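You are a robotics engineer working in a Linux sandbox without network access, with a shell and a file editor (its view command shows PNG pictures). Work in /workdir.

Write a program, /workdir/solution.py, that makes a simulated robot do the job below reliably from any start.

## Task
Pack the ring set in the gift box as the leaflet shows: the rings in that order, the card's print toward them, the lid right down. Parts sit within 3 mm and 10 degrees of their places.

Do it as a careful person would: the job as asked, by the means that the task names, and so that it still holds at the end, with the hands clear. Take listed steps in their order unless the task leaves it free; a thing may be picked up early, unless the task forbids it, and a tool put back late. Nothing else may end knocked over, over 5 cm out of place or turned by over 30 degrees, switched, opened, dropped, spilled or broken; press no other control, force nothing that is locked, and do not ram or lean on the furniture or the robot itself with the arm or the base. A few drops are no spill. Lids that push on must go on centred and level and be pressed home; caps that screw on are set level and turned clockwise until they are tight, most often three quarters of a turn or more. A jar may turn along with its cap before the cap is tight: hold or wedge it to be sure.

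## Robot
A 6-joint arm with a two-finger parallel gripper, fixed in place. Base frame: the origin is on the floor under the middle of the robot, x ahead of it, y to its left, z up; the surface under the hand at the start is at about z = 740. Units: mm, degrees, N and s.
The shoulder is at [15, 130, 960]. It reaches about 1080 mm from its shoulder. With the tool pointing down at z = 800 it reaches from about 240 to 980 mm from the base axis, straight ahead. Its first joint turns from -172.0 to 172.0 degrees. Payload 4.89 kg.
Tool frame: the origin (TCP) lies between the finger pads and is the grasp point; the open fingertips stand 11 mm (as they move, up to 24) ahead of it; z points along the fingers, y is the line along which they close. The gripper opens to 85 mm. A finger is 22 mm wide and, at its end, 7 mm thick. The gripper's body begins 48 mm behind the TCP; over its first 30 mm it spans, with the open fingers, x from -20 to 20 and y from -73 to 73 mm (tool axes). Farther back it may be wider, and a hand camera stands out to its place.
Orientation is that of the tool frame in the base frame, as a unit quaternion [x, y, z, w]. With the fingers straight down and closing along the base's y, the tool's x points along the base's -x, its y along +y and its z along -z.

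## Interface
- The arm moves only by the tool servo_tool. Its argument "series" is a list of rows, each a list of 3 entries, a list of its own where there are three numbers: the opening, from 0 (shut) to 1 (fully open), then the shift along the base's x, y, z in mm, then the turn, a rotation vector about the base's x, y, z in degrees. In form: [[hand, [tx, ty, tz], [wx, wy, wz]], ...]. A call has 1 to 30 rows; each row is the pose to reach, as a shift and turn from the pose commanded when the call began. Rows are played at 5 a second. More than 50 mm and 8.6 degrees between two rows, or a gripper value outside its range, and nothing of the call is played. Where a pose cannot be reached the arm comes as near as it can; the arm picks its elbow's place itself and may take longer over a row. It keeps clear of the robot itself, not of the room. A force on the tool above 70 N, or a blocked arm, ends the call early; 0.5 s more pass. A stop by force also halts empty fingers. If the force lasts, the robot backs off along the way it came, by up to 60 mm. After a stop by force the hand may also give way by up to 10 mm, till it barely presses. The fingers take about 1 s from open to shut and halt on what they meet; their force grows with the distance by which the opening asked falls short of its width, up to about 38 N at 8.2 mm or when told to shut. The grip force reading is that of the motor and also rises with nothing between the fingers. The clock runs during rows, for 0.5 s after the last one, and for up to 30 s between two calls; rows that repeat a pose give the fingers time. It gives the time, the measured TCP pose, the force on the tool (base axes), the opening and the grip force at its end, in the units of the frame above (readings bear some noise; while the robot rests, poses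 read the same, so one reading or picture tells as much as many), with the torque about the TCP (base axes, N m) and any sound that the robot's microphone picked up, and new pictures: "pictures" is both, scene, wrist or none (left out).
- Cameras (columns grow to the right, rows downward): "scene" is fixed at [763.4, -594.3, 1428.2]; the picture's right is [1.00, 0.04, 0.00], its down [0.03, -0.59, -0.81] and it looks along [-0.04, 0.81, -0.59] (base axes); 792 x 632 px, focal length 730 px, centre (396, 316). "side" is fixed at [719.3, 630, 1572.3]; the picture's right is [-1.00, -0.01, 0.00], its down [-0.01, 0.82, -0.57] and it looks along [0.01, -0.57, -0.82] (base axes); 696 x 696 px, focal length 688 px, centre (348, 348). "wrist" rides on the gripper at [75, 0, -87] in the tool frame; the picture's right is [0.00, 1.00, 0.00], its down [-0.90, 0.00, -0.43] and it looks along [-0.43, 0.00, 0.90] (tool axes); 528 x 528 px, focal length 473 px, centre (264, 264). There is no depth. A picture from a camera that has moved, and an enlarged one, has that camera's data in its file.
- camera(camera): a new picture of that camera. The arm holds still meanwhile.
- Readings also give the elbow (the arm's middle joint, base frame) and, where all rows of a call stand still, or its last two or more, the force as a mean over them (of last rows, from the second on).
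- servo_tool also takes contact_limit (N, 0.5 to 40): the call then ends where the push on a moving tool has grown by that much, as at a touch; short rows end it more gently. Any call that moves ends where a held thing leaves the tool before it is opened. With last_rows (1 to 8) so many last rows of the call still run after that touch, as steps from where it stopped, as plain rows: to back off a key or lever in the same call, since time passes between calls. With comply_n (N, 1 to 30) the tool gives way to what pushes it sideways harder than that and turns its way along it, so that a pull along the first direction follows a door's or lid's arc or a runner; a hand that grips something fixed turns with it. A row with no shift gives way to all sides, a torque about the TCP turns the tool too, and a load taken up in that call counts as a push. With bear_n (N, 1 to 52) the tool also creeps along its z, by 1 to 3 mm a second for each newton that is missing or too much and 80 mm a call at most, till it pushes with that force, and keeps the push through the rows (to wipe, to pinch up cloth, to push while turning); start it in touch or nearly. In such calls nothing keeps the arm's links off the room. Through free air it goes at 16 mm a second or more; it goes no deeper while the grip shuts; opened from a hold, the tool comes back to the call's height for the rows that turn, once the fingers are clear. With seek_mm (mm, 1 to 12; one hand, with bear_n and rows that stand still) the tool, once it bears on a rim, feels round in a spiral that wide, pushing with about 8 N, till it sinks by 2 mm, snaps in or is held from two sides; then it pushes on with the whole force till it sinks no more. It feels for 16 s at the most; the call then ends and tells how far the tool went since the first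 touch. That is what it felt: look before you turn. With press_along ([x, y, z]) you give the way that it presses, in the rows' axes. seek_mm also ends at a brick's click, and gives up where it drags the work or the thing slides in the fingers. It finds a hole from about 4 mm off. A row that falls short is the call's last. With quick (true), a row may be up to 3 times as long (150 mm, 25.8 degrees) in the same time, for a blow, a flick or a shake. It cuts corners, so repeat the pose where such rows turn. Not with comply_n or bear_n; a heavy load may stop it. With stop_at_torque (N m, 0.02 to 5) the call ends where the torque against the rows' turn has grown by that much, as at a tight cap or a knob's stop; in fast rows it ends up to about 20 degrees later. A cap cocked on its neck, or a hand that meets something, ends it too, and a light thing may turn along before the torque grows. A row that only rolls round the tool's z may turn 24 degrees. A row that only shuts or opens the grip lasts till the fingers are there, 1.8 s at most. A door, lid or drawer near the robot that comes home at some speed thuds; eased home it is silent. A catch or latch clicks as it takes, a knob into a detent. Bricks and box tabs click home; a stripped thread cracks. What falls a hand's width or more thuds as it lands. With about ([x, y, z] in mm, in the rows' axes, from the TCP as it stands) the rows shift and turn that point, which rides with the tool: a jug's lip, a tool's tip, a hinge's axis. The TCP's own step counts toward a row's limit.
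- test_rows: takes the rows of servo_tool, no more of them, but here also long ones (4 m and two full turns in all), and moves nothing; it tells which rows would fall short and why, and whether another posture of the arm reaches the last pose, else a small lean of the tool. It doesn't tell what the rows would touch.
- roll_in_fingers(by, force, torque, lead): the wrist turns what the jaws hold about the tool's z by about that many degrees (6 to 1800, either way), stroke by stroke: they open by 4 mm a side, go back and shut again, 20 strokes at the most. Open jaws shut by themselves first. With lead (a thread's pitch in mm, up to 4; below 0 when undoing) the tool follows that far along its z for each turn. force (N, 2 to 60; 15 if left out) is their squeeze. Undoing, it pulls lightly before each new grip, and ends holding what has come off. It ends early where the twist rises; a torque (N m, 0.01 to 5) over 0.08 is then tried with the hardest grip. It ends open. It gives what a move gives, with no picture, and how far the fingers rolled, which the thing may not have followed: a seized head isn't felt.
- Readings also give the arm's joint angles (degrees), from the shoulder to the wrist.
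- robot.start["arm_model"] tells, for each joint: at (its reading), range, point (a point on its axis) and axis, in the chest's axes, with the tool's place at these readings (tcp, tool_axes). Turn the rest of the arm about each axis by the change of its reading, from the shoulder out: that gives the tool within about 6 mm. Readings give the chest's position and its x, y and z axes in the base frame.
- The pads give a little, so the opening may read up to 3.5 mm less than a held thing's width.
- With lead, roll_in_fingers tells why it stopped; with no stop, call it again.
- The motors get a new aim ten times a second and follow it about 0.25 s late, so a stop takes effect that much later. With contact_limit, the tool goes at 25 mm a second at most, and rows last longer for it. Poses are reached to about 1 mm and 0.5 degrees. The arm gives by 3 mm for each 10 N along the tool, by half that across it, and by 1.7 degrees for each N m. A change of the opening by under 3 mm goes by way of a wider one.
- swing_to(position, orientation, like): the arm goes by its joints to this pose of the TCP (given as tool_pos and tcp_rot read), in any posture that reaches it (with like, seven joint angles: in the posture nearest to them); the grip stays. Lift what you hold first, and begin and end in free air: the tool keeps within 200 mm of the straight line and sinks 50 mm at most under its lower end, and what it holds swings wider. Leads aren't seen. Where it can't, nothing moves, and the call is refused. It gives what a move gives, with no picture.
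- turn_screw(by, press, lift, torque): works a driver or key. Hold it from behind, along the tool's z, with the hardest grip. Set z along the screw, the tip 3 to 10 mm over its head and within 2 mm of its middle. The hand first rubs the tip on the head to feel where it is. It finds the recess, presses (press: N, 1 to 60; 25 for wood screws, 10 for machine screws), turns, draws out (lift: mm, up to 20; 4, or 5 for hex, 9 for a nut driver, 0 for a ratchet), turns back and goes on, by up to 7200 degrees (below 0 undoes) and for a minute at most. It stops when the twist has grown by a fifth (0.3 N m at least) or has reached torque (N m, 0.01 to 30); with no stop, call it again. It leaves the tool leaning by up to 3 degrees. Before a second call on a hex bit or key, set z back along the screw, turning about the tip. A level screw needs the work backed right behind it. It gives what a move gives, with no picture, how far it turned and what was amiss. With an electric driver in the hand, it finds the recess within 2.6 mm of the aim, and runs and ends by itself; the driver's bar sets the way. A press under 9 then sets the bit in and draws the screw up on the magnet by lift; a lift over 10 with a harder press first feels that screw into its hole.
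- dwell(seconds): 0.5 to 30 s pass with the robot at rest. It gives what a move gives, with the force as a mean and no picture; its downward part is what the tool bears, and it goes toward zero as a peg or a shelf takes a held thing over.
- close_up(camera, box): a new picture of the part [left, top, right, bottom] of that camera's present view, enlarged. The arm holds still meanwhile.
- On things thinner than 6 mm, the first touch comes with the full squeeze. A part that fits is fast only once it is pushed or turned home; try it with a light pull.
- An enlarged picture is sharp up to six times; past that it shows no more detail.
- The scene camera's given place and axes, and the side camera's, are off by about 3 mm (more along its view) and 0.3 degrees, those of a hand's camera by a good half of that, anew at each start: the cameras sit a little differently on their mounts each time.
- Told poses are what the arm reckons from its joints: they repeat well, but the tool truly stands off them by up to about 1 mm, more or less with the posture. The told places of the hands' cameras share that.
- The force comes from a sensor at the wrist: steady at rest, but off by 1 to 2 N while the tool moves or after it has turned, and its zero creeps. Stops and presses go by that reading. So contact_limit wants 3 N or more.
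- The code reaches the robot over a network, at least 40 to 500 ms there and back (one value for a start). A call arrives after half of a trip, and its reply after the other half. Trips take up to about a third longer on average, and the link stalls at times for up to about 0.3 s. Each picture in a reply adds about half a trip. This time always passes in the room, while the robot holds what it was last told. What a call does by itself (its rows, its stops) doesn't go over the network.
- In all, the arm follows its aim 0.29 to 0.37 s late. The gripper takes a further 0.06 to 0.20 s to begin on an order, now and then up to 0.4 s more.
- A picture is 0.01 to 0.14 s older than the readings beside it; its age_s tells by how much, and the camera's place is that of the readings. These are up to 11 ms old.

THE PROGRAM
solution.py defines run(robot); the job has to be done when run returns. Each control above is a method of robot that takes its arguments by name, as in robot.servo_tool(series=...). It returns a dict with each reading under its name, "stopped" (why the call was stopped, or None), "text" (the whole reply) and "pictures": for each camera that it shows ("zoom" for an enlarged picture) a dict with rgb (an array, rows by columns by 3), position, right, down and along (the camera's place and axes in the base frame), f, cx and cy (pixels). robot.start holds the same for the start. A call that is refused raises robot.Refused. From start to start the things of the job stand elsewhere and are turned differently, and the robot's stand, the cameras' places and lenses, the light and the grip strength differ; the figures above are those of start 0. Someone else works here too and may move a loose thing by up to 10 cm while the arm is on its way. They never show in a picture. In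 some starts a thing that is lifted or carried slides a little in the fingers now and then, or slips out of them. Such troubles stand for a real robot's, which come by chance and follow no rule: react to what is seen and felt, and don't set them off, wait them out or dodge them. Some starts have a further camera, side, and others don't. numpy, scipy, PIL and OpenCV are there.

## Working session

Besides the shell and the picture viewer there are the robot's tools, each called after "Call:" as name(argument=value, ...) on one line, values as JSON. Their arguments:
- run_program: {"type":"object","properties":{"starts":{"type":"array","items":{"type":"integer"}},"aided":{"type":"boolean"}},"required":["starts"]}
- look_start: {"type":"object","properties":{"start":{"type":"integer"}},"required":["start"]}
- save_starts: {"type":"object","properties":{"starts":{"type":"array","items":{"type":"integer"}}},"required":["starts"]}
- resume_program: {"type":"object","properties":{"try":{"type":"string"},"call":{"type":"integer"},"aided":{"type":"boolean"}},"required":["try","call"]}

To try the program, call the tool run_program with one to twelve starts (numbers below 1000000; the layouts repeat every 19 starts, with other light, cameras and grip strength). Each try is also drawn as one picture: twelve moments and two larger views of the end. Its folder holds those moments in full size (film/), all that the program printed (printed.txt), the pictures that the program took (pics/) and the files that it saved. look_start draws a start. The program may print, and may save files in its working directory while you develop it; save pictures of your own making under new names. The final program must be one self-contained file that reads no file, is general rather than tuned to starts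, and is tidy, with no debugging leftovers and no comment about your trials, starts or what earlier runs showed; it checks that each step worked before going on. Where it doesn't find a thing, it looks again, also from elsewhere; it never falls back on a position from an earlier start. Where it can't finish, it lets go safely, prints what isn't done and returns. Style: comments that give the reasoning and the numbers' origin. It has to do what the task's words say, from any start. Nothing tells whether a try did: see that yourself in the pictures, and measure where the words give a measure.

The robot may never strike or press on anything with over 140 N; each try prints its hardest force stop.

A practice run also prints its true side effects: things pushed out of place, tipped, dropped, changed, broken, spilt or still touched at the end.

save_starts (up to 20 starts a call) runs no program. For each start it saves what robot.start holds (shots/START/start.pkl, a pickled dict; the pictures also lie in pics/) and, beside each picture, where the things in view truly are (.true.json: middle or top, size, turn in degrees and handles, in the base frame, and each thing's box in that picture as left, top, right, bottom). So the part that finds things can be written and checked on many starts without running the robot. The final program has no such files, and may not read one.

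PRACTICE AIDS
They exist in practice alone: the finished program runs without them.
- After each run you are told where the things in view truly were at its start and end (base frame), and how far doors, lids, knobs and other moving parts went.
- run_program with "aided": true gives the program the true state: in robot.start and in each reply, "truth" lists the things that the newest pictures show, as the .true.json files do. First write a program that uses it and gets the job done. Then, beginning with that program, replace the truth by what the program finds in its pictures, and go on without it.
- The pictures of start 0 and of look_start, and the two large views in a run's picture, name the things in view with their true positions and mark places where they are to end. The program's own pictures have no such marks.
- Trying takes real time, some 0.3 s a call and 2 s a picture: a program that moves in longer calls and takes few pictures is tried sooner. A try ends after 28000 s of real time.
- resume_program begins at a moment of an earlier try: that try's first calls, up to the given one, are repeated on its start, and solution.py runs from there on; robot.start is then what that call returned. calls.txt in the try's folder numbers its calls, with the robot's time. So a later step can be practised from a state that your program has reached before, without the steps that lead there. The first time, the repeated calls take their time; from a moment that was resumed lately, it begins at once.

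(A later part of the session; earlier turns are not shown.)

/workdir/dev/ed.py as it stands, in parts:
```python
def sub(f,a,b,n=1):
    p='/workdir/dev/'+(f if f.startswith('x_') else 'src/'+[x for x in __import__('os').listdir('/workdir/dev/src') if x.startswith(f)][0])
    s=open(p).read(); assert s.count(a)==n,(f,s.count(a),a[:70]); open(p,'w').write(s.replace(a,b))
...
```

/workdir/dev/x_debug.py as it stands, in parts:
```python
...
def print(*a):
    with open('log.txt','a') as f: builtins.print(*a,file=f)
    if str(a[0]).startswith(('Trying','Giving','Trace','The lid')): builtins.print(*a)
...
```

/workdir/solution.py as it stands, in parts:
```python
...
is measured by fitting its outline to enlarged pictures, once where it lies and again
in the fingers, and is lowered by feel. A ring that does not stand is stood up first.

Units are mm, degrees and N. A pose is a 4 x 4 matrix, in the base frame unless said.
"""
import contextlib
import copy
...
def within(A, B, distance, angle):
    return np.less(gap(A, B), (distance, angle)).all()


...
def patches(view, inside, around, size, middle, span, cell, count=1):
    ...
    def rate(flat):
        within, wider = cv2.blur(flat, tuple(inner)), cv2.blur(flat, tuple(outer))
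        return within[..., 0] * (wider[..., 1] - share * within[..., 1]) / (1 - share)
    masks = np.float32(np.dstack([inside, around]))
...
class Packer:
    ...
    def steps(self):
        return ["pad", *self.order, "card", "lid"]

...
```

```bash
cd /workdir; cat > /tmp/unused.py <<'E'
import ast,re,collections
src=open('solution.py').read()
t=ast.parse(src)
names=collections.Counter()
for n in ast.walk(t):
    if isinstance(n,ast.Name) and isinstance(n.ctx,ast.Load): names[n.id]+=1
    if isinstance(n,ast.Attribute) and isinstance(n.ctx,ast.Load): names[n.attr]+=1
for n in ast.walk(t):
    if isinstance(n,(ast.FunctionDef,ast.ClassDef)) and not names[n.name] and not n.name.startswith('__'): print('unused def',n.name,n.lineno)
    if isinstance(n,(ast.Import,ast.ImportFrom)):
        for a in n.names:
            if not names[a.asname or a.name]: print('unused import',a.name)
    if isinstance(n,ast.Attribute) and isinstance(n.ctx,ast.Store) and not names[n.attr]: print('unused attr',n.attr,n.lineno)
for n in t.body:
    if isinstance(n,ast.Assign):
        for x in ast.walk(n):
            if isinstance(x,ast.Name) and isinstance(x.ctx,ast.Store) and not names[x.id]: print('unused global',x.id,x.lineno)
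for f in ast.walk(t):
    if isinstance(f,ast.FunctionDef):
        st={x.id for x in ast.walk(f) if isinstance(x,ast.Name) and isinstance(x.ctx,ast.Store)}|{a.arg for a in f.args.args}
        ld={x.id for x in ast.walk(f) if isinstance(x,ast.Name) and isinstance(x.ctx,ast.Load)}
        for u in st-ld-{'_','self'}: print('unused local',f.name,u,f.lineno)
E
python3 /tmp/unused.py; grep -n -i -E "debug|truth|trial|\bstart [0-9]|open\(|pickle|imwrite" solution.py; diff -r dev/src dev/src_v5 | head -150; cat dev/ed.py; cat dev/build.py
```

```text
diff -r dev/src/50_world.py dev/src_v5/50_world.py
50,55d49
<     def supposing(self, things):
<         """The same bench with other things on it, to plan ahead."""
<         other = copy.copy(self)
<         other.things = things
<         return other
< 
diff -r dev/src/60_job.py dev/src_v5/60_job.py
17,18c17,18
<     def displaced(self, move, cost, give=0):
<         """The same grip elsewhere on the part, at a further cost; it may close `give` farther."""
---
>     def displaced(self, move, give=0):
>         """The same grip elsewhere on the part, as a last resort; it may close `give` farther."""
21c21
<         other.cost, other.least = self.cost + cost, self.least - give
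---
>         other.cost, other.least = self.cost + 40, self.least - give
96,97c96,97
<     for grip in face_grips(size + Y * extra, 15, (16,), (0, 20, -20), (0, 15, -15, 30, -30)):
<         yield from (grip.displaced(spin(X, roll), 40, extra) for roll in (22, -22))
---
>     for grip in face_grips(size + Y * extra, 15, (16,), (0,), (0, 30, -30)):
>         yield from (grip.displaced(spin(X, roll), extra) for roll in (22, -22))
104c104
<         yield grip.displaced(shift(0, side * (LID[1] - LID_WALL) / 2, 0), 90)
---
>         yield grip.displaced(shift(0, side * (LID[1] - LID_WALL) / 2, 0))
202,203c202,203
< def resting_poses(bench, name):
<     """Groups of poses to set a part down in: first upright on a free spot, or in its holder.
---
> def plan_aside(bench, name, grips):
>     """Set a part upright on a free spot, or the card in its holder.
205,207c205,207
<     The others are for what one grip cannot turn that far. A ring is laid down, or set
<     down leaning by 40 degrees so that it falls flat. Pad and lid go on end or side; the
<     card is laid across its holder, where its edges stand free.
---
>     What one grip cannot turn that far is turned part of the way. A ring is laid down, or
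>     set down leaning by 40 degrees so that it falls flat. Pad and lid go on end or side;
>     the card is laid across its holder, where its edges stand free.
210a211,212
>     slots = [bench.card_in_holder @ shift(0, 0, -CARD[2] / 2) @ spin(Z, yaw) for yaw in (0, 180)]
>     choices = [(slots if name == "card" else spots, [pose()])]
214c216
<         choices = [(spots, [pose()]), (spots, [spin(X, 81), spin(X, -81)]), (spots, toppling)]
---
>         choices += [(spots, [spin(X, 81), spin(X, -81)]), (spots, toppling)]
216,218c218,221
<         slots = [bench.card_in_holder @ shift(0, 0, -CARD[2] / 2) @ spin(Z, a) for a in (0, 180)]
<         tops = [bench.things["holder"] @ shift(0, 0, HOLDER[2] / 2) @ spin(Z, a) for a in (90, -90)]
<         choices = [(slots, [pose()]), (tops, [spin(X, 90), spin(X, -90)]), (slots, [spin(X, 180)])]
---
>         top = bench.things["holder"] @ shift(0, 0, HOLDER[2] / 2)
>         # Best with its top edge toward the robot, the side to which the hand can lean.
>         flat = [spin(Y, -90) @ spin(Z, yaw) for yaw in (90, -90)]
>         choices += [([top], flat), ([top, top @ spin(Z, 180)], flat), (slots, [spin(X, 180)])]
220,242c223,232
<         choices = [(spots, [pose()]), (spots, [spin(Y, 90), spin(Y, -90)]),
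<                    (spots, [spin(X, roll) for roll in (90, -90, 180)])]
<     return [[place @ shift(0, 0, -lowest_point(name, turn)) @ turn
<              for place in places for turn in turns] for places, turns in choices]
< 
< 
< def plan_aside(bench, name, grips):
<     """A plan that sets a part upright, else one after which that is possible, else any."""
<     upright, *others = resting_poses(bench, name)
<     for limit in (90, 140):  # costs above 90 mean a hand that leans by over 50 degrees
<         found, detour = plan(bench, name, grips, upright, limit), None
<         if found and not any(within(goal, bench.things[name], 8, 20) for goal in upright):
<             return found
<         for goals in others:
<             is_new = not any(within(goal, bench.things[name], 8, 20) for goal in goals)
<             while found := goals and plan(bench, name, grips, goals, limit):
<                 later = bench.supposing({**bench.things, name: found[1]})
<                 if plan(later, name, all_grips(name), upright, limit):
<                     return found
<                 detour = detour or is_new and found
<                 goals = [goal for goal in goals if not within(goal, found[1], 20, 40)]
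<         if detour:
<             return detour
---
>         choices += [(spots, [spin(Y, 90), spin(Y, -90)]),
>                     (spots, [spin(X, roll) for roll in (90, -90, 180)])]
>     # Costs above 90 mean a hand that leans by over 50 degrees: those come last.
>     for limit, (places, turns) in itertools.product((90, 140), choices):
>         goals = [place @ shift(0, 0, -lowest_point(name, turn)) @ turn
>                  for place in places for turn in turns]
>         if not any(within(goal, bench.things[name], 8, 20) for goal in goals):
>             found = plan(bench, name, grips, goals, limit)
>             if found:
>                 return found
636c626
<         things = self.bench.things
---
>         things, cleared = self.bench.things, copy.copy(self.bench)
640c630
<         cleared = self.bench.supposing({key: T for key, T in things.items() if key not in loose})
---
>         cleared.things = {other: T for other, T in things.items() if other not in loose}
def sub(f,a,b,n=1):
    p='/workdir/dev/'+(f if f.startswith('x_') else 'src/'+[x for x in __import__('os').listdir('/workdir/dev/src') if x.startswith(f)][0])
    s=open(p).read(); assert s.count(a)==n,(f,s.count(a),a[:70]); open(p,'w').write(s.replace(a,b))
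def between(f,a,z,b):
    p='/workdir/dev/src/'+[x for x in __import__('os').listdir('/workdir/dev/src') if x.startswith(f)][0]
    s=open(p).read(); assert s.count(a)==1,(f,s.count(a),a[:70]); i=s.index(a); j=s.index(z,i+1) if z else len(s); open(p,'w').write(s[:i]+b+s[j:])
import sys,glob,re
# usage: build.py [extra files...]  -> solution.py ; always also lib.py (sources only)
src=''.join(open(f).read() for f in sorted(glob.glob('/workdir/dev/src/*.py'))).rstrip()+'\n'
clean=re.sub(r'(?m)^ *DEBUG\(.*\n','',src)
open('/workdir/dev/lib.py','w').write(clean)
out=(src if 'x_debug.py' in sys.argv else clean)+''.join('\n\n'+open('/workdir/dev/'+f).read() for f in sys.argv[1:])
compile(out,'solution.py','exec')
open('/workdir/solution.py','w').write(out)
```

```bash
cd /workdir/dev; cat x_drop.py; cat x_debug.py; cat show.sh; ls ../runs | tail -30; ls /workdir
```

```text
import os
_rng=np.random.default_rng(int.from_bytes(os.urandom(4),'little'))
DROP={'pad':[.4],'card':[1],'lid':[1]}
CAP=1100
_carry=Packer.carry
def _c(self,goal,above):
    p=0 if self.held=='lid' and 'card' not in self.packed else (DROP.get(self.held) or [0]).pop()
    if _rng.random()<p:
        real=self.arm.robot; name=self.held
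        class Once:
            def servo_tool(s,series,**k):
                if len(series)<8: return real.servo_tool(series=series,**k)
                self.arm.robot=real
                n=int(_rng.integers(2,len(series)-(3 if name=='card' else 0)))
                print('Trace DROP',name,'row',n,'of',len(series))
                rows=[[r[0] if i<n else min(1,r[0]+.13),r[1],r[2]] for i,r in enumerate(series[:n+3])]
                r=dict(real.servo_tool(series=rows,**k)); r['stopped']='injected drop'; return r
            def __getattr__(s,n): return getattr(real,n)
        self.arm.robot=Once()
    _carry(self,goal,above)
Packer.carry=_c
_pack=Packer.pack; _lost=set()
def _p(self,name):
    if name in _lost: return
    try: _pack(self,name)
    except Stuck as e:
        if name!='card': raise
        print('Trace card stuck',e); _lost.add(name)
Packer.pack=_p
_mr=Packer.advance; _n=[0]
def _m(self,name):
    try: _mr(self,name)
    except Trouble as e:
        _n[0]+='no hold' in str(e)
        if _n[0]==3: _n[0]=0; raise Stuck(str(e))
        raise
Packer.advance=_m
import pickle, time, traceback
np.set_printoptions(precision=2,suppress=True,linewidth=200)
_S={'truth':{},'n':0,'calls':0,'last':None}
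CAP=800
import builtins
def print(*a):
    with open('log.txt','a') as f: builtins.print(*a,file=f)
    if str(a[0]).startswith(('Trying','Giving','Trace','The lid')): builtins.print(*a)
def _tr(name,T):
    key={'box':'blue gift box','pad':'ring pad','card':'care card','lid':'clear lid'}.get(name,name+' stone ring'); t=_S['truth'].get(key)
    if T is None: return 'none'
    c=apply(T,Z*3.2*(name in STONE_COLOURS)); s='at %s yaw %.1f tilt %.1f'%(c.round(1),heading(T[:3,0]),tilt(T))
    return s+(' TRUE %s %s %s'%(t['centre'],t['yaw'],t['tilt']) if t else '')
def DEBUG(kind,name,*a):
    r=_S['last']; pre='[%d %.0fs] %s %s'%(_S['calls'],r['time'],kind,name)
    if kind in('measure','tumbled','expect','last','held','target'):
        rating,T,views=a[:3]; _S['n']+=1
        print(pre,'#%d'%_S['n'],'%.2f/%d'%(rating,len(views)),_tr(name,T),*(['d',step_between(pose(),inv(a[3])@T)] if len(a)>3 else []))
        ims=[]
        for v in views:
            im=v.rgb.copy()
            if T is not None:
                P,_,off,cl=find_edges(v,OUTLINES[name],T,.5)
                for p,c in zip(v.project(P),cl): cv2.circle(im,tuple(np.int32(np.round(p*16))),16,(255,0,0) if c>.5 else (0,0,255),-1,cv2.LINE_AA,4)
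            ims.append(cv2.resize(im,(im.shape[1]*528//im.shape[0],528)))
        cv2.imwrite('d%03d_%s_%s.jpg'%(_S['n'],kind,name),np.hstack(ims)[...,::-1])
        pickle.dump((kind,name,rating,T,[{k:x for k,x in v.__dict__.items() if k!='lab'} for v in views],a[3:]),open('d%03d.pkl'%_S['n'],'wb'))
    elif kind=='plan':
        cost,p=a[0]
        print(pre,'%.0f'%cost,*([] if p is None else ['w',p[0].width,'spare',p[0].spare,'cost %.0f'%p[0].cost,'slants %.0f %.0f'%(180-tilt(a[1]@p[0].tool),180-tilt(p[1]@p[0].tool)),'goal',p[1][:3,3]]))
    elif kind=='fixed': print(pre,'%.2f'%a[0],step_between(pose(),a[1]))
    else: print(pre,*a,'w',r['gripper_width'],r['finger_force'],'F',r['force'])
class _Proxy:
    def __init__(s,r): s.r=r; s.start=r.start; s.Refused=r.Refused; _S['last']=r.start
    def __getattr__(s,n):
        def f(**k):
            if _S['calls']>CAP: raise KeyError('cap')
            r=getattr(s.r,n)(**k); _S['calls']+=1
            for t in r.get('truth') or []: _S['truth'][t['name']]=t
            if 'tool_pos' in r: _S['last']=r
            known=('stopped','text','time','tool_pos','tcp_rot','force','wrist_torque','gripper_width','finger_force','joint angles','elbow',"joints allow a turn about the tool's z of",'chest position','chest axes','truth','pictures')
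            extra={k:v for k,v in r.items() if k not in known and 'mean' not in k and not k.startswith('stopped')}
            if n=='servo_tool' and (extra or r['stopped']): print('   [%d]'%_S['calls'],'NOTE',(r['stopped'] or '')[:70],extra)
            return r
        return f
_run=run
def run(robot):
    if 'wrist' not in (robot.start.get('pictures') or {}) or 'scene' not in robot.start['pictures']:
        P={}
        for c in ('scene','wrist','side'):
            with contextlib.suppress(robot.Refused): P.update(robot.camera(camera=c)['pictures'])
        robot.start['pictures']=P
    try: _run(_Proxy(robot))
    except Exception: print(traceback.format_exc()[-1500:])
#!/bin/bash
f=/workdir/runs/$1/log.txt; [ -f $f ] || f=/workdir/runs/$1/printed.txt
grep -v -e '] fixed' $f | grep -E "${2:-.}" | cut -c1-${3:-170}
037_start1108
038_start1108
039_start76
040_start76
041_start76
042_start76
043_start112
043_start113
043_start114
043_start115
043_start116
043_start117
043_start118
043_start119
043_start120
043_start121
043_start122
043_start123
044_start124
044_start125
044_start126
044_start127
044_start128
044_start129
044_start130
044_start131
044_start132
044_start133
044_start134
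044_start135
dev
dump.py
pics
runs
shots
solution.py
start0
```

```bash
cd /workdir/dev; cat > e_tmp.py <<'E'
from ed import *
sub('10','''in the fingers, and is lowered by feel. A ring that does not stand is stood up first.
''','''in the fingers, and is lowered by feel. A ring that does not stand is stood up first.

A step is done only when its part is seen in its place. A part that has been moved or
has slipped is looked for, turned the right way up by regripping, and packed anew.
''')
sub('60','''        return ["pad", *self.order, "card", "lid"]''','''        return ["pad", *(self.order or ["rings"]), "card", "lid"]''')
sub('30','''        within, wider = cv2.blur(flat, tuple(inner)), cv2.blur(flat, tuple(outer))
        return within[..., 0] * (wider[..., 1] - share * within[..., 1]) / (1 - share)''','''        core, wider = cv2.blur(flat, tuple(inner)), cv2.blur(flat, tuple(outer))
        return core[..., 0] * (wider[..., 1] - share * core[..., 1]) / (1 - share)''')
E
ls src; python3 e_tmp.py && python3 build.py && head -16 ../solution.py && cp -r src src_v6
```

```text
10_head.py
20_vision.py
30_find.py
40_arm.py
50_world.py
60_job.py
"""Pack the ring set in the gift box as the leaflet shows.

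The leaflet's steps are followed in order: pad into the box, rings into the pad, card
behind them, lid on. Every fit has only about half a millimetre of play, so each part
is measured by fitting its outline to enlarged pictures, once where it lies and again
in the fingers, and is lowered by feel. A ring that does not stand is stood up first.

A step is done only when its part is seen in its place. A part that has been moved or
has slipped is looked for, turned the right way up by regripping, and packed anew.

Units are mm, degrees and N. A pose is a 4 x 4 matrix, in the base frame unless said.
"""
import contextlib
import copy
import functools
import itertools
```

Call:
run_program(starts=[136,137,138,139,140,141,142,143,144,145,146,147], aided=false)

```text
start 136: the program ran to its end; ended at 670 s after 364 calls; force stops 0; side effects: none; picture: runs/045_start136/film.png
truly, at the start (base frame, mm): ring pad middle [699.0, 185.0, 763.0], turned 5.0 degrees; green stone ring middle [617.0, -7.0, 766.0], turned 148.0 degrees; orange stone ring middle [537.0, 75.0, 766.0], turned 116.0 degrees; purple stone ring middle [668.0, -97.0, 754.0], turned 165.0 degrees; teal stone ring middle [590.0, 16.0, 766.0], turned 11.0 degrees; care card middle [821.0, -169.0, 771.0], turned -45.0 degrees; clear lid middle [901.0, -59.0, 770.0], turned -141.0 degrees; pink stone ring middle [626.0, 25.0, 772.0], turned -45.0 degrees; blue gift box middle [796.0, 4.0, 760.0], turned -45.0 degrees; ring packing board middle [768.0, -24.0, 754.0], turned -45.0 degrees
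truly, at the end (base frame, mm): ring pad middle [797.0, 4.0, 767.0], turned -45.0 degrees; green stone ring middle [764.0, 27.0, 781.0], turned 135.0 degrees; orange stone ring middle [783.0, 8.0, 781.0], turned 135.0 degrees; purple stone ring middle [801.0, -10.0, 781.0], turned 134.0 degrees; teal stone ring middle [819.0, -28.0, 781.0], turned -46.0 degrees; care card middle [808.0, 16.0, 783.0], turned -45.0 degrees; clear lid middle [797.0, 4.0, 786.0], turned 135.0 degrees; blue gift box middle [797.0, 4.0, 760.0], turned -45.0 degrees; ring packing board middle [768.0, -24.0, 754.0], turned -45.0 degrees; pink stone ring middle [627.0, 25.0, 772.0], turned -45.0 degrees; ring set leaflet middle [1011.0, 195.0, 873.0], turned -56.0 degrees
The leaflet's order: green, orange, purple, teal
The pad is in its place.
The green ring is in its place.
The orange ring is in its place.
The purple ring is in its place.
The teal ring is in its place.
The card is in its place.
The lid is in its place.

start 137: the program ran to its end; ended at 698 s after 367 calls; force stops 0; side effects: none; picture: runs/045_start137/film.png
truly, at the start (base frame, mm): ring pad middle [448.0, 215.0, 757.0], turned -22.0 degrees; green stone ring middle [687.0, 158.0, 766.0], turned -65.0 degrees; orange stone ring middle [581.0, 204.0, 766.0], turned 149.0 degrees; purple stone ring middle [637.0, 116.0, 766.0], turned -15.0 degrees; teal stone ring middle [549.0, 279.0, 754.0], turned 120.0 degrees; care card middle [786.0, -63.0, 771.0], turned -45.0 degrees; clear lid middle [878.0, -6.0, 770.0], turned -45.0 degrees; pink stone ring middle [591.0, 132.0, 772.0], turned -45.0 degrees; ring packing board middle [733.0, 82.0, 754.0], turned -45.0 degrees; blue gift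 box middle [761.0, 110.0, 760.0], turned -45.0 degrees
truly, at the end (base frame, mm): ring pad middle [760.0, 110.0, 767.0], turned -45.0 degrees; green stone ring middle [728.0, 133.0, 781.0], turned -45.0 degrees; orange stone ring middle [746.0, 115.0, 781.0], turned 135.0 degrees; purple stone ring middle [765.0, 96.0, 781.0], turned -46.0 degrees; teal stone ring middle [783.0, 78.0, 781.0], turned 134.0 degrees; care card middle [772.0, 121.0, 783.0], turned -45.0 degrees; clear lid middle [760.0, 111.0, 786.0], turned -45.0 degrees; blue gift box middle [760.0, 110.0, 760.0], turned -45.0 degrees; ring packing board middle [733.0, 82.0, 754.0], turned -45.0 degrees; pink stone ring middle [591.0, 132.0, 772.0], turned -45.0 degrees; ring set leaflet middle [945.0, 283.0, 873.0], turned -41.0 degrees
The leaflet's order: green, orange, purple, teal
Trying again: stopped in row 18: the held thing left the tool.
The pad is in its place.
The green ring is in its place.
The orange ring is in its place.
The purple ring is in its place.
The teal ring is in its place.
The card is in its place.
The lid is in its place.

start 138: the program ran to its end; ended at 750 s after 409 calls; force stops 0; side effects: none; picture: runs/045_start138/film.png
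truly, at the start (base frame, mm): ring pad middle [742.0, 326.0, 758.0], turned 153.0 degrees; green stone ring middle [689.0, 174.0, 766.0], turned 86.0 degrees; orange stone ring middle [621.0, 236.0, 766.0], turned 177.0 degrees; purple stone ring middle [665.0, 51.0, 754.0], turned 102.0 degrees; teal stone ring middle [535.0, 115.0, 744.0], turned -18.0 degrees; care card middle [821.0, -28.0, 771.0], turned -45.0 degrees; clear lid middle [999.0, 39.0, 769.0], turned 51.0 degrees; pink stone ring middle [626.0, 167.0, 772.0], turned -45.0 degrees
truly, at the end (base frame, mm): ring pad middle [797.0, 146.0, 767.0], turned -45.0 degrees; green stone ring middle [765.0, 169.0, 781.0], turned 135.0 degrees; orange stone ring middle [783.0, 150.0, 781.0], turned 136.0 degrees; purple stone ring middle [801.0, 133.0, 781.0], turned 135.0 degrees; teal stone ring middle [819.0, 115.0, 781.0], turned -45.0 degrees; care card middle [808.0, 158.0, 783.0], turned -45.0 degrees; clear lid middle [797.0, 147.0, 786.0], turned 135.0 degrees; blue gift box middle [797.0, 146.0, 760.0], turned -45.0 degrees; ring packing board middle [768.0, 117.0, 754.0], turned -45.0 degrees; pink stone ring middle [627.0, 167.0, 772.0], turned -45.0 degrees; ring set leaflet middle [989.0, 358.0, 873.0], turned -52.0 degrees
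The leaflet's order: green, orange, purple, teal
The pad is in its place.
The green ring is in its place.
The orange ring is in its place.
The purple ring is in its place.
The teal ring is in its place.
The card is in its place.
The lid is in its place.

start 139: the program ran to its end; ended at 995 s after 465 calls; force stops 0; side effects: none; picture: runs/045_start139/film.png
truly, at the start (base frame, mm): ring pad middle [741.0, 18.0, 763.0], turned 33.0 degrees; green stone ring middle [664.0, 193.0, 766.0], turned 0.0 degrees; orange stone ring middle [592.0, 230.0, 751.0], turned 26.0 degrees; purple stone ring middle [711.0, 134.0, 766.0], turned 53.0 degrees; teal stone ring middle [576.0, 134.0, 744.0], turned -49.0 degrees; care card middle [856.0, -63.0, 771.0], turned -45.0 degrees; clear lid middle [970.0, 78.0, 768.0], turned 54.0 degrees
truly, at the end (base frame, mm): ring pad middle [833.0, 110.0, 767.0], turned -45.0 degrees; green stone ring middle [800.0, 132.0, 781.0], turned -46.0 degrees; orange stone ring middle [819.0, 114.0, 781.0], turned -46.0 degrees; purple stone ring middle [837.0, 96.0, 781.0], turned 134.0 degrees; teal stone ring middle [854.0, 78.0, 781.0], turned -47.0 degrees; care card middle [844.0, 120.0, 783.0], turned -45.0 degrees; clear lid middle [832.0, 110.0, 786.0], turned 135.0 degrees; blue gift box middle [832.0, 110.0, 760.0], turned -45.0 degrees; ring packing board middle [803.0, 82.0, 754.0], turned -45.0 degrees; pink stone ring middle [662.0, 132.0, 772.0], turned -45.0 degrees; ring set leaflet middle [1045.0, 277.0, 873.0], turned -51.0 degrees
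The leaflet's order: green, orange, purple, teal
The pad is in its place.
The green ring is in its place.
The orange ring is in its place.
The purple ring is in its place.
The teal ring is in its place.
The card is in its place.
The lid is in its place.

start 140: the program ran to its end; ended at 1046 s after 498 calls; force stops 0; side effects: none; picture: runs/045_start140/film.png
truly, at the start (base frame, mm): ring pad middle [795.0, -30.0, 763.0], turned 136.0 degrees; green stone ring middle [606.0, 22.0, 754.0], turned -95.0 degrees; orange stone ring middle [527.0, 164.0, 744.0], turned -39.0 degrees; purple stone ring middle [630.0, -12.0, 744.0], turned -49.0 degrees; teal stone ring middle [521.0, 98.0, 754.0], turned -116.0 degrees; care card middle [856.0, -134.0, 771.0], turned -45.0 degrees; clear lid middle [945.0, -28.0, 770.0], turned 137.0 degrees; pink stone ring middle [662.0, 61.0, 772.0], turned -45.0 degrees; ring packing board middle [803.0, 11.0, 754.0], turned -45.0 degrees; blue gift box middle [832.0, 40.0, 760.0], turned -45.0 degrees
truly, at the end (base frame, mm): ring pad middle [833.0, 40.0, 767.0], turned -45.0 degrees; green stone ring middle [801.0, 61.0, 781.0], turned -45.0 degrees; orange stone ring middle [819.0, 44.0, 781.0], turned -45.0 degrees; purple stone ring middle [836.0, 26.0, 781.0], turned -45.0 degrees; teal stone ring middle [855.0, 8.0, 781.0], turned -45.0 degrees; care card middle [844.0, 50.0, 783.0], turned -45.0 degrees; clear lid middle [833.0, 39.0, 786.0], turned 135.0 degrees; blue gift box middle [832.0, 40.0, 760.0], turned -45.0 degrees; ring packing board middle [803.0, 11.0, 754.0], turned -45.0 degrees; pink stone ring middle [662.0, 61.0, 772.0], turned -45.0 degrees; ring set leaflet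 middle [991.0, 195.0, 873.0], turned -46.0 degrees
The leaflet's order: green, orange, purple, teal
The pad is in its place.
The green ring is in its place.
Trying again: stopped in row 17: the held thing left the tool.
Trying again: the fingers can get no hold of the orange ring.
Trying again: the fingers can get no hold of the orange ring.
Trying again: the fingers can get no hold of the orange ring.
The orange ring is in its place.
The purple ring is in its place.
The teal ring is in its place.
Trying again: the card is not in the fingers.
The card is in its place.
The lid is in its place.

start 141: the program ran to its end; ended at 832 s after 455 calls; force stops 0; side effects: none; picture: runs/045_start141/film.png
truly, at the start (base frame, mm): ring pad middle [585.0, 210.0, 763.0], turned -125.0 degrees; green stone ring middle [474.0, -3.0, 744.0], turned 163.0 degrees; orange stone ring middle [420.0, 99.0, 744.0], turned -147.0 degrees; purple stone ring middle [600.0, 107.0, 766.0], turned 8.0 degrees; teal stone ring middle [472.0, 165.0, 766.0], turned 28.0 degrees; care card middle [750.0, -98.0, 771.0], turned -45.0 degrees; clear lid middle [832.0, -5.0, 770.0], turned -172.0 degrees
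truly, at the end (base frame, mm): ring pad middle [727.0, 75.0, 767.0], turned -45.0 degrees; green stone ring middle [695.0, 97.0, 781.0], turned 135.0 degrees; orange stone ring middle [713.0, 79.0, 781.0], turned 135.0 degrees; purple stone ring middle [731.0, 61.0, 781.0], turned -45.0 degrees; teal stone ring middle [749.0, 44.0, 781.0], turned -45.0 degrees; care card middle [738.0, 87.0, 783.0], turned -45.0 degrees; clear lid middle [727.0, 76.0, 786.0], turned 135.0 degrees; blue gift box middle [726.0, 75.0, 760.0], turned -45.0 degrees; ring packing board middle [697.0, 47.0, 754.0], turned -45.0 degrees; pink stone ring middle [556.0, 96.0, 772.0], turned -45.0 degrees; ring set leaflet middle [949.0, 256.0, 873.0], turned -45.0 degrees
The leaflet's order: green, orange, purple, teal
The pad is in its place.
The green ring is in its place.
Trying again: the orange ring is no longer where it was.
The orange ring is in its place.
The purple ring is in its place.
The teal ring is in its place.
The card is in its place.
The lid is in its place.

start 142: the program ran to its end; ended at 746 s after 408 calls; force stops 0; side effects: none; picture: runs/045_start142/film.png
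truly, at the start (base frame, mm): ring pad middle [654.0, 238.0, 762.0], turned -144.0 degrees; green stone ring middle [486.0, 30.0, 754.0], turned -140.0 degrees; orange stone ring middle [403.0, 162.0, 744.0], turned 49.0 degrees; purple stone ring middle [532.0, 78.0, 766.0], turned -134.0 degrees; teal stone ring middle [525.0, 201.0, 766.0], turned -60.0 degrees; care card middle [715.0, -63.0, 771.0], turned -45.0 degrees; clear lid middle [849.0, -41.0, 770.0], turned 75.0 degrees; pink stone ring middle [520.0, 132.0, 772.0], turned -45.0 degrees; blue gift box middle [690.0, 110.0, 760.0], turned -45.0 degrees; ring packing board middle [662.0, 82.0, 754.0], turned -45.0 degrees; ring set leaflet middle [897.0, 278.0, 873.0], turned -48.0 degrees
truly, at the end (base frame, mm): ring pad middle [691.0, 110.0, 767.0], turned -45.0 degrees; green stone ring middle [659.0, 131.0, 781.0], turned -45.0 degrees; orange stone ring middle [677.0, 113.0, 781.0], turned -46.0 degrees; purple stone ring middle [695.0, 95.0, 781.0], turned -45.0 degrees; teal stone ring middle [713.0, 78.0, 781.0], turned -46.0 degrees; care card middle [702.0, 121.0, 783.0], turned -45.0 degrees; clear lid middle [691.0, 110.0, 786.0], turned 135.0 degrees; blue gift box middle [691.0, 110.0, 760.0], turned -45.0 degrees; ring packing board middle [662.0, 82.0, 754.0], turned -45.0 degrees; pink stone ring middle [520.0, 132.0, 772.0], turned -45.0 degrees; ring set leaflet middle [897.0, 278.0, 873.0], turned -48.0 degrees
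The leaflet's order: green, orange, purple, teal
The pad is in its place.
The green ring is in its place.
The orange ring is in its place.
The purple ring is in its place.
The teal ring is in its place.
The card is in its place.
The lid is in its place.

start 143: the program ran to its end; ended at 632 s after 366 calls; force stops 0; side effects: none; picture: runs/045_start143/film.png
truly, at the start (base frame, mm): ring pad middle [708.0, 228.0, 763.0], turned -52.0 degrees; green stone ring middle [660.0, 22.0, 766.0], turned -77.0 degrees; orange stone ring middle [673.0, 107.0, 766.0], turned 68.0 degrees; purple stone ring middle [756.0, -12.0, 766.0], turned 77.0 degrees; teal stone ring middle [641.0, 144.0, 766.0], turned 117.0 degrees; care card middle [856.0, -134.0, 771.0], turned -45.0 degrees; clear lid middle [1037.0, -71.0, 768.0], turned 157.0 degrees
truly, at the end (base frame, mm): ring pad middle [832.0, 39.0, 767.0], turned -45.0 degrees; green stone ring middle [800.0, 61.0, 781.0], turned -45.0 degrees; orange stone ring middle [818.0, 42.0, 781.0], turned 135.0 degrees; purple stone ring middle [836.0, 25.0, 781.0], turned 136.0 degrees; teal stone ring middle [854.0, 7.0, 781.0], turned 135.0 degrees; care card middle [843.0, 51.0, 783.0], turned -44.0 degrees; clear lid middle [832.0, 39.0, 786.0], turned 135.0 degrees; blue gift box middle [832.0, 40.0, 760.0], turned -45.0 degrees; ring packing board middle [803.0, 11.0, 754.0], turned -45.0 degrees; pink stone ring middle [662.0, 61.0, 772.0], turned -45.0 degrees; ring set leaflet middle [1049.0, 192.0, 873.0], turned -42.0 degrees
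The leaflet's order: green, orange, purple, teal
The pad is in its place.
The green ring is in its place.
The orange ring is in its place.
The purple ring is in its place.
The teal ring is in its place.
The card is in its place.
The lid is in its place.

start 144: the program ran to its end; ended at 2306 s after 1359 calls; force stops 0; side effects: none; picture: runs/045_start144/film.png
truly, at the start (base frame, mm): ring pad middle [650.0, 269.0, 763.0], turned 77.0 degrees; green stone ring middle [556.0, 53.0, 754.0], turned -9.0 degrees; orange stone ring middle [547.0, 238.0, 744.0], turned -63.0 degrees; purple stone ring middle [618.0, 58.0, 766.0], turned 175.0 degrees; teal stone ring middle [569.0, 108.0, 766.0], turned 148.0 degrees; care card middle [821.0, -98.0, 771.0], turned -45.0 degrees; clear lid middle [918.0, 10.0, 770.0], turned 140.0 degrees; pink stone ring middle [626.0, 96.0, 772.0], turned -45.0 degrees; ring packing board middle [768.0, 47.0, 754.0], turned -45.0 degrees; blue gift box middle [796.0, 75.0, 760.0], turned -45.0 degrees
truly, at the end (base frame, mm): ring pad middle [762.0, -3.0, 763.0], turned -45.0 degrees; green stone ring middle [730.0, 19.0, 777.0], turned -45.0 degrees; orange stone ring middle [748.0, 1.0, 777.0], turned -45.0 degrees; purple stone ring middle [766.0, -17.0, 777.0], turned 135.0 degrees; teal stone ring middle [784.0, -35.0, 777.0], turned 135.0 degrees; care card middle [772.0, 8.0, 779.0], turned -45.0 degrees; clear lid middle [918.0, 10.0, 770.0], turned 140.0 degrees; ring packing board middle [768.0, 47.0, 754.0], turned -45.0 degrees; blue gift box middle [798.0, 72.0, 760.0], turned -45.0 degrees; pink stone ring middle [627.0, 96.0, 772.0], turned -45.0 degrees; ring set leaflet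 middle [980.0, 287.0, 873.0], turned -46.0 degrees
The leaflet's order: green, orange, purple, teal
The pad is in its place.
The green ring is in its place.
The orange ring is in its place.
The purple ring is in its place.
The teal ring is in its place.
The card is in its place.
Trying again: the box is no longer where it was.
Trying again: the box is no longer where it was.
Trying again: the box is no longer where it was.
Trying again: the box is no longer where it was.
Trying again: the box is no longer where it was.
Trying again: the box is no longer where it was.
Trying again: the box is no longer where it was.
Trying again: the box is no longer where it was.
Trying again: the box is no longer where it was.
Trying again: the box is no longer where it was.
Trying again: the box is no longer where it was.
Trying again: the box is no longer where it was.
Trying again: the box is no longer where it was.
Trying again: the box is no longer where it was.
Giving up: the pad could not be put in its place. Not packed: lid.

start 145: the program ran to its end; ended at 779 s after 420 calls; force stops 0; side effects: none; picture: runs/045_start145/film.png
truly, at the start (base frame, mm): ring pad middle [586.0, 265.0, 763.0], turned 78.0 degrees; green stone ring middle [641.0, 130.0, 766.0], turned -12.0 degrees; orange stone ring middle [437.0, 170.0, 754.0], turned 164.0 degrees; purple stone ring middle [510.0, -23.0, 744.0], turned -77.0 degrees; teal stone ring middle [510.0, 49.0, 744.0], turned -174.0 degrees; care card middle [750.0, -98.0, 771.0], turned -45.0 degrees; clear lid middle [903.0, 12.0, 767.0], turned -11.0 degrees
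truly, at the end (base frame, mm): ring pad middle [726.0, 75.0, 767.0], turned -45.0 degrees; green stone ring middle [694.0, 98.0, 781.0], turned -47.0 degrees; orange stone ring middle [712.0, 79.0, 781.0], turned 133.0 degrees; purple stone ring middle [730.0, 62.0, 781.0], turned -46.0 degrees; teal stone ring middle [748.0, 43.0, 781.0], turned 134.0 degrees; care card middle [737.0, 87.0, 783.0], turned -46.0 degrees; clear lid middle [726.0, 76.0, 786.0], turned -46.0 degrees; blue gift box middle [726.0, 75.0, 760.0], turned -45.0 degrees; ring packing board middle [697.0, 47.0, 754.0], turned -45.0 degrees; pink stone ring middle [556.0, 96.0, 772.0], turned -45.0 degrees; ring set leaflet middle [901.0, 284.0, 873.0], turned -46.0 degrees
The leaflet's order: green, orange, purple, teal
The pad is in its place.
The green ring is in its place.
The orange ring is in its place.
The purple ring is in its place.
The teal ring is in its place.
The card is in its place.
The lid is in its place.

start 146: the program ran to its end; ended at 893 s after 406 calls; force stops 0; side effects: none; picture: runs/045_start146/film.png
truly, at the start (base frame, mm): ring pad middle [672.0, 303.0, 761.0], turned 83.0 degrees; green stone ring middle [654.0, 49.0, 766.0], turned -172.0 degrees; orange stone ring middle [537.0, 141.0, 766.0], turned -172.0 degrees; purple stone ring middle [541.0, 42.0, 754.0], turned 58.0 degrees; teal stone ring middle [571.0, 209.0, 766.0], turned -169.0 degrees; care card middle [786.0, -63.0, 771.0], turned -45.0 degrees; clear lid middle [904.0, -5.0, 770.0], turned -50.0 degrees; pink stone ring middle [591.0, 132.0, 772.0], turned -45.0 degrees; ring packing board middle [733.0, 82.0, 754.0], turned -45.0 degrees; blue gift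 box middle [761.0, 110.0, 760.0], turned -45.0 degrees
truly, at the end (base frame, mm): ring pad middle [761.0, 110.0, 767.0], turned -45.0 degrees; green stone ring middle [729.0, 132.0, 781.0], turned 135.0 degrees; orange stone ring middle [748.0, 114.0, 781.0], turned 135.0 degrees; purple stone ring middle [766.0, 96.0, 781.0], turned 136.0 degrees; teal stone ring middle [784.0, 78.0, 781.0], turned 135.0 degrees; care card middle [773.0, 121.0, 783.0], turned -45.0 degrees; clear lid middle [761.0, 109.0, 786.0], turned -45.0 degrees; blue gift box middle [761.0, 110.0, 760.0], turned -45.0 degrees; ring packing board middle [733.0, 82.0, 754.0], turned -45.0 degrees; pink stone ring middle [591.0, 132.0, 772.0], turned -45.0 degrees; ring set leaflet middle [954.0, 294.0, 873.0], turned -45.0 degrees
The leaflet's order: green, orange, purple, teal
The pad is in its place.
The green ring is in its place.
The orange ring is in its place.
The purple ring is in its place.
The teal ring is in its place.
Trying again: the card is not in the fingers.
The card is in its place.
The lid is in its place.

start 147: the program ran to its end; ended at 841 s after 410 calls; force stops 0; side effects: none; picture: runs/045_start147/film.png
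truly, at the start (base frame, mm): ring pad middle [665.0, 208.0, 763.0], turned -171.0 degrees; green stone ring middle [610.0, -70.0, 754.0], turned 81.0 degrees; orange stone ring middle [532.0, 38.0, 744.0], turned 121.0 degrees; purple stone ring middle [657.0, -161.0, 744.0], turned 150.0 degrees; teal stone ring middle [673.0, 102.0, 766.0], turned -172.0 degrees; care card middle [821.0, -169.0, 771.0], turned -45.0 degrees; clear lid middle [983.0, -159.0, 769.0], turned -152.0 degrees; pink stone ring middle [626.0, 25.0, 772.0], turned -45.0 degrees; ring packing board middle [768.0, -24.0, 754.0], turned -45.0 degrees; blue gift box middle [796.0, 4.0, 760.0], turned -45.0 degrees
truly, at the end (base frame, mm): ring pad middle [796.0, 4.0, 767.0], turned -45.0 degrees; green stone ring middle [764.0, 26.0, 781.0], turned 134.0 degrees; orange stone ring middle [782.0, 8.0, 781.0], turned -45.0 degrees; purple stone ring middle [800.0, -10.0, 781.0], turned 134.0 degrees; teal stone ring middle [819.0, -28.0, 781.0], turned 134.0 degrees; care card middle [808.0, 14.0, 783.0], turned -45.0 degrees; clear lid middle [796.0, 3.0, 786.0], turned -45.0 degrees; blue gift box middle [796.0, 4.0, 760.0], turned -45.0 degrees; ring packing board middle [768.0, -24.0, 754.0], turned -45.0 degrees; pink stone ring middle [627.0, 25.0, 772.0], turned -45.0 degrees; ring set leaflet middle [983.0, 168.0, 873.0], turned -42.0 degrees
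The leaflet's order: green, orange, purple, teal
The pad is in its place.
The green ring is in its place.
The orange ring is in its place.
The purple ring is in its place.
The teal ring is in its place.
The card is in its place.
The lid is in its place.
```

View /workdir/runs/045_start144/film.png

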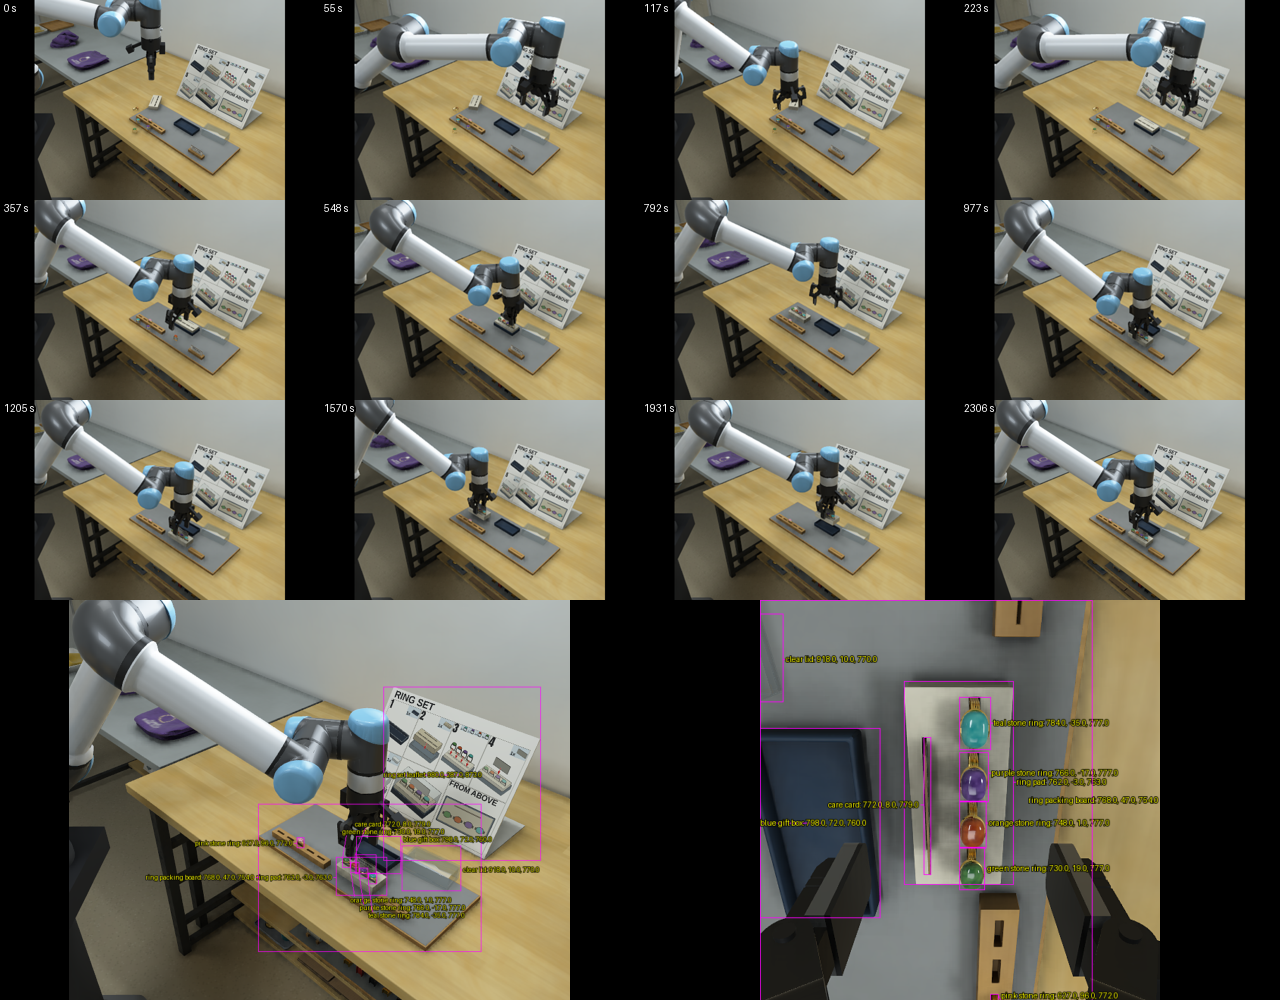

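```bash
cd /workdir/runs/045_start144; ls; ls pics | wc -l; sed -n 330,440p calls.txt | cut -c1-170
```

```text
calls.txt
film
film.png
pics
printed.txt
solution.py
1056
330 559.8 s servo_tool
331 561.5 s servo_tool
332 561.6 s close_up
333 566.0 s servo_tool
334 566.0 s close_up
335 570.9 s servo_tool
336 575.5 s servo_tool
337 578.0 s servo_tool
338 578.1 s camera
339 581.1 s servo_tool
340 581.1 s camera
341 584.4 s servo_tool
342 584.4 s camera
343 587.5 s servo_tool
344 587.5 s close_up
345 592.4 s servo_tool
346 594.4 s servo_tool
347 594.5 s close_up
348 596.8 s servo_tool
349 599.4 s servo_tool
350 599.5 s close_up
351 601.4 s servo_tool
352 602.9 s servo_tool
353 604.0 s servo_tool
354 605.9 s servo_tool
355 609.0 s servo_tool
356 609.0 s close_up
357 609.1 s close_up
358 609.2 s close_up
359 609.4 s close_up
360 611.4 s servo_tool
361 611.5 s close_up
362 611.6 s close_up
363 611.8 s close_up
364 611.9 s close_up
365 614.0 s servo_tool
366 615.1 s servo_tool
367 617.0 s servo_tool
368 634.2 s servo_tool
369 635.3 s servo_tool
370 637.0 s servo_tool
371 637.1 s close_up
372 637.2 s close_up
373 637.4 s close_up
374 637.6 s close_up
375 639.4 s servo_tool
376 639.6 s close_up
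377 639.7 s close_up
378 639.8 s close_up
379 640.0 s close_up
380 641.6 s servo_tool
381 642.7 s servo_tool
382 643.8 s servo_tool
383 644.9 s servo_tool
384 646.0 s servo_tool
385 647.0 s servo_tool
386 648.5 s servo_tool
387 659.7 s servo_tool
388 662.0 s servo_tool
389 663.0 s servo_tool
390 664.6 s servo_tool
391 666.6 s servo_tool
392 669.2 s servo_tool
393 671.3 s servo_tool
394 671.3 s close_up
395 675.8 s servo_tool
396 675.8 s close_up
397 677.9 s servo_tool
398 678.0 s close_up
399 682.4 s servo_tool
400 682.5 s close_up
401 689.5 s servo_tool
402 689.5 s close_up
403 693.4 s servo_tool
404 693.5 s close_up
405 698.3 s servo_tool
406 700.4 s servo_tool
407 700.5 s close_up
408 702.5 s servo_tool
409 702.6 s close_up
410 706.9 s servo_tool
411 706.9 s close_up
412 709.0 s servo_tool
413 709.1 s close_up
414 713.3 s servo_tool
415 713.3 s close_up
416 715.4 s servo_tool
417 715.4 s close_up
418 719.6 s servo_tool
419 719.7 s close_up
420 721.3 s servo_tool
421 726.0 s servo_tool
422 730.7 s servo_tool
423 732.4 s servo_tool
424 732.5 s close_up
425 734.5 s servo_tool
426 736.0 s servo_tool
427 738.1 s servo_tool
428 740.0 s servo_tool
429 742.3 s servo_tool
430 742.4 s close_up
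431 742.5 s close_up
432 742.7 s close_up
433 742.8 s close_up
434 744.3 s servo_tool
435 746.2 s servo_tool
436 749.3 s servo_tool
437 749.4 s close_up
438 751.7 s servo_tool
439 752.7 s servo_tool
440 753.8 s servo_tool
```

```bash
cd /workdir/runs/045_start144; ls pics | sed -n 300,420p | grep png | tr '\n' ' '; cat ../../dev/mont.py; cat pics/$(ls pics | grep json | sed -n 170p)
```

```text
1266_zoom.png 1267_zoom.png 1268_zoom.png 1269_zoom.png 1273_zoom.png 1287_wrist.png 1289_wrist.png 1291_wrist.png 1293_zoom.png 1295_zoom.png 1297_zoom.png 1299_zoom.png 129_wrist.png 1301_zoom.png 1303_zoom.png 1305_zoom.png 1307_zoom.png 1309_zoom.png 1311_zoom.png 1313_zoom.png 1315_zoom.png 1317_zoom.png 1319_zoom.png 131_wrist.png 1321_zoom.png 1323_zoom.png 1326_zoom.png 1328_zoom.png 1331_zoom.png 1337_zoom.png 1338_zoom.png 1339_zoom.png 1340_zoom.png 1344_zoom.png 134_wrist.png 1357_wrist.png 1359_wrist.png 1361_wrist.png 1363_zoom.png 1365_zoom.png 1367_zoom.png 1369_zoom.png 136_zoom.png 1371_zoom.png 1373_zoom.png 1375_zoom.png 1377_zoom.png 1379_zoom.png 1381_zoom.png 1383_zoom.png 1385_zoom.png 1387_zoom.png 1389_zoom.png 1391_zoom.png 1394_zoom.png 1396_zoom.png 1399_zoom.png 139_zoom.png 1402_zoom.png 1408_zoom.png 1409_zoom.png import sys,pickle,cv2,numpy as np
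def montage(ims,out,cols=3,sz=None):
    if sz: ims=[cv2.resize(i,(sz,sz),interpolation=cv2.INTER_AREA) for i in ims]
    h=max(i.shape[0] for i in ims); w=max(i.shape[1] for i in ims)
    rows=(len(ims)+cols-1)//cols; M=np.zeros((rows*h,cols*w,3),np.uint8)
    for k,i in enumerate(ims): M[k//cols*h:k//cols*h+i.shape[0],k%cols*w:k%cols*w+i.shape[1]]=i
    cv2.imwrite(out,M[...,::-1])
if __name__=='__main__':
    cols=int(sys.argv[1]); sz=int(sys.argv[2])
    ims=[pickle.load(open(f,'rb'))['rgb'] if f.endswith('pkl') else cv2.imread(f)[...,::-1] for f in sys.argv[3:]]
    montage(ims,'/tmp/m.png',cols,sz or None)
{"position": [789.4, -107.8, 952.9], "right": [-0.9665, -0.2567, 0.0016], "down": [-0.2253, 0.8511, 0.4741], "along": [-0.1231, 0.4578, -0.8805], "f": 1663.8, "cx": 267.5, "cy": 262.2, "age_s": 0.021}
```

```bash
cd /workdir/runs/045_start144; ls pics | grep png | sort -n | awk -F_ '$1>=340 && $1<=500' | tr '\n' ' '; echo; grep -E "close_up|camera" calls.txt | awk '$1>=330 && $1<=460 {printf "%s ", $1}'; echo; ls pics | grep png | sort -n | head -20 | tr '\n' ' '; head -20 calls.txt
```

```text
342_zoom.png 343_zoom.png 344_zoom.png 345_zoom.png 347_zoom.png 348_zoom.png 349_zoom.png 350_zoom.png 360_zoom.png 361_zoom.png 362_zoom.png 363_zoom.png 373_zoom.png 375_zoom.png 380_wrist.png 382_wrist.png 384_wrist.png 386_zoom.png 389_zoom.png 392_zoom.png 399_zoom.png 400_zoom.png 401_zoom.png 402_zoom.png 404_zoom.png 405_zoom.png 406_zoom.png 407_zoom.png 414_zoom.png 415_zoom.png 416_zoom.png 417_zoom.png 419_zoom.png 420_zoom.png 421_zoom.png 422_zoom.png 438_zoom.png 441_zoom.png 443_zoom.png 445_zoom.png 447_zoom.png 449_zoom.png 452_zoom.png 454_zoom.png 456_zoom.png 458_zoom.png 461_zoom.png 463_zoom.png 465_zoom.png 470_zoom.png 476_zoom.png 477_zoom.png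 478_zoom.png 479_zoom.png 483_zoom.png 495_wrist.png 497_wrist.png 499_wrist.png 
332 334 338 340 342 344 347 350 356 357 358 359 361 362 363 364 371 372 373 374 376 377 378 379 394 396 398 400 402 404 407 409 411 413 415 417 419 424 430 431 432 433 437 448 450 452 454 456 458 460 
000_scene.png 000_side.png 000_wrist.png 001_scene.png 002_wrist.png 003_side.png 005_wrist.png 008_wrist.png 010_wrist.png 011_zoom.png 015_wrist.png 016_zoom.png 020_wrist.png 021_zoom.png 023_wrist.png 028_wrist.png 031_wrist.png 033_wrist.png 036_wrist.png 038_wrist.png 1 0.2 s camera
2 0.4 s camera
3 0.6 s camera
4 4.9 s servo_tool
5 5.0 s camera
6 8.4 s servo_tool
7 8.5 s camera
8 13.3 s servo_tool
9 13.4 s camera
10 13.4 s close_up
11 18.2 s servo_tool
12 19.1 s servo_tool
13 19.2 s camera
14 19.2 s close_up
15 24.0 s servo_tool
16 25.1 s servo_tool
17 25.2 s camera
18 25.3 s close_up
19 27.0 s servo_tool
20 27.0 s camera
```

```bash
cd /workdir/runs/045_start144/pics; python3 ../../../dev/mont.py 5 310 {438,441,443,445,447,449,452,454,456,458,461,463,465,470,476,477,478,479,483}_zoom.png 497_wrist.png
```

```text
(no output)
```

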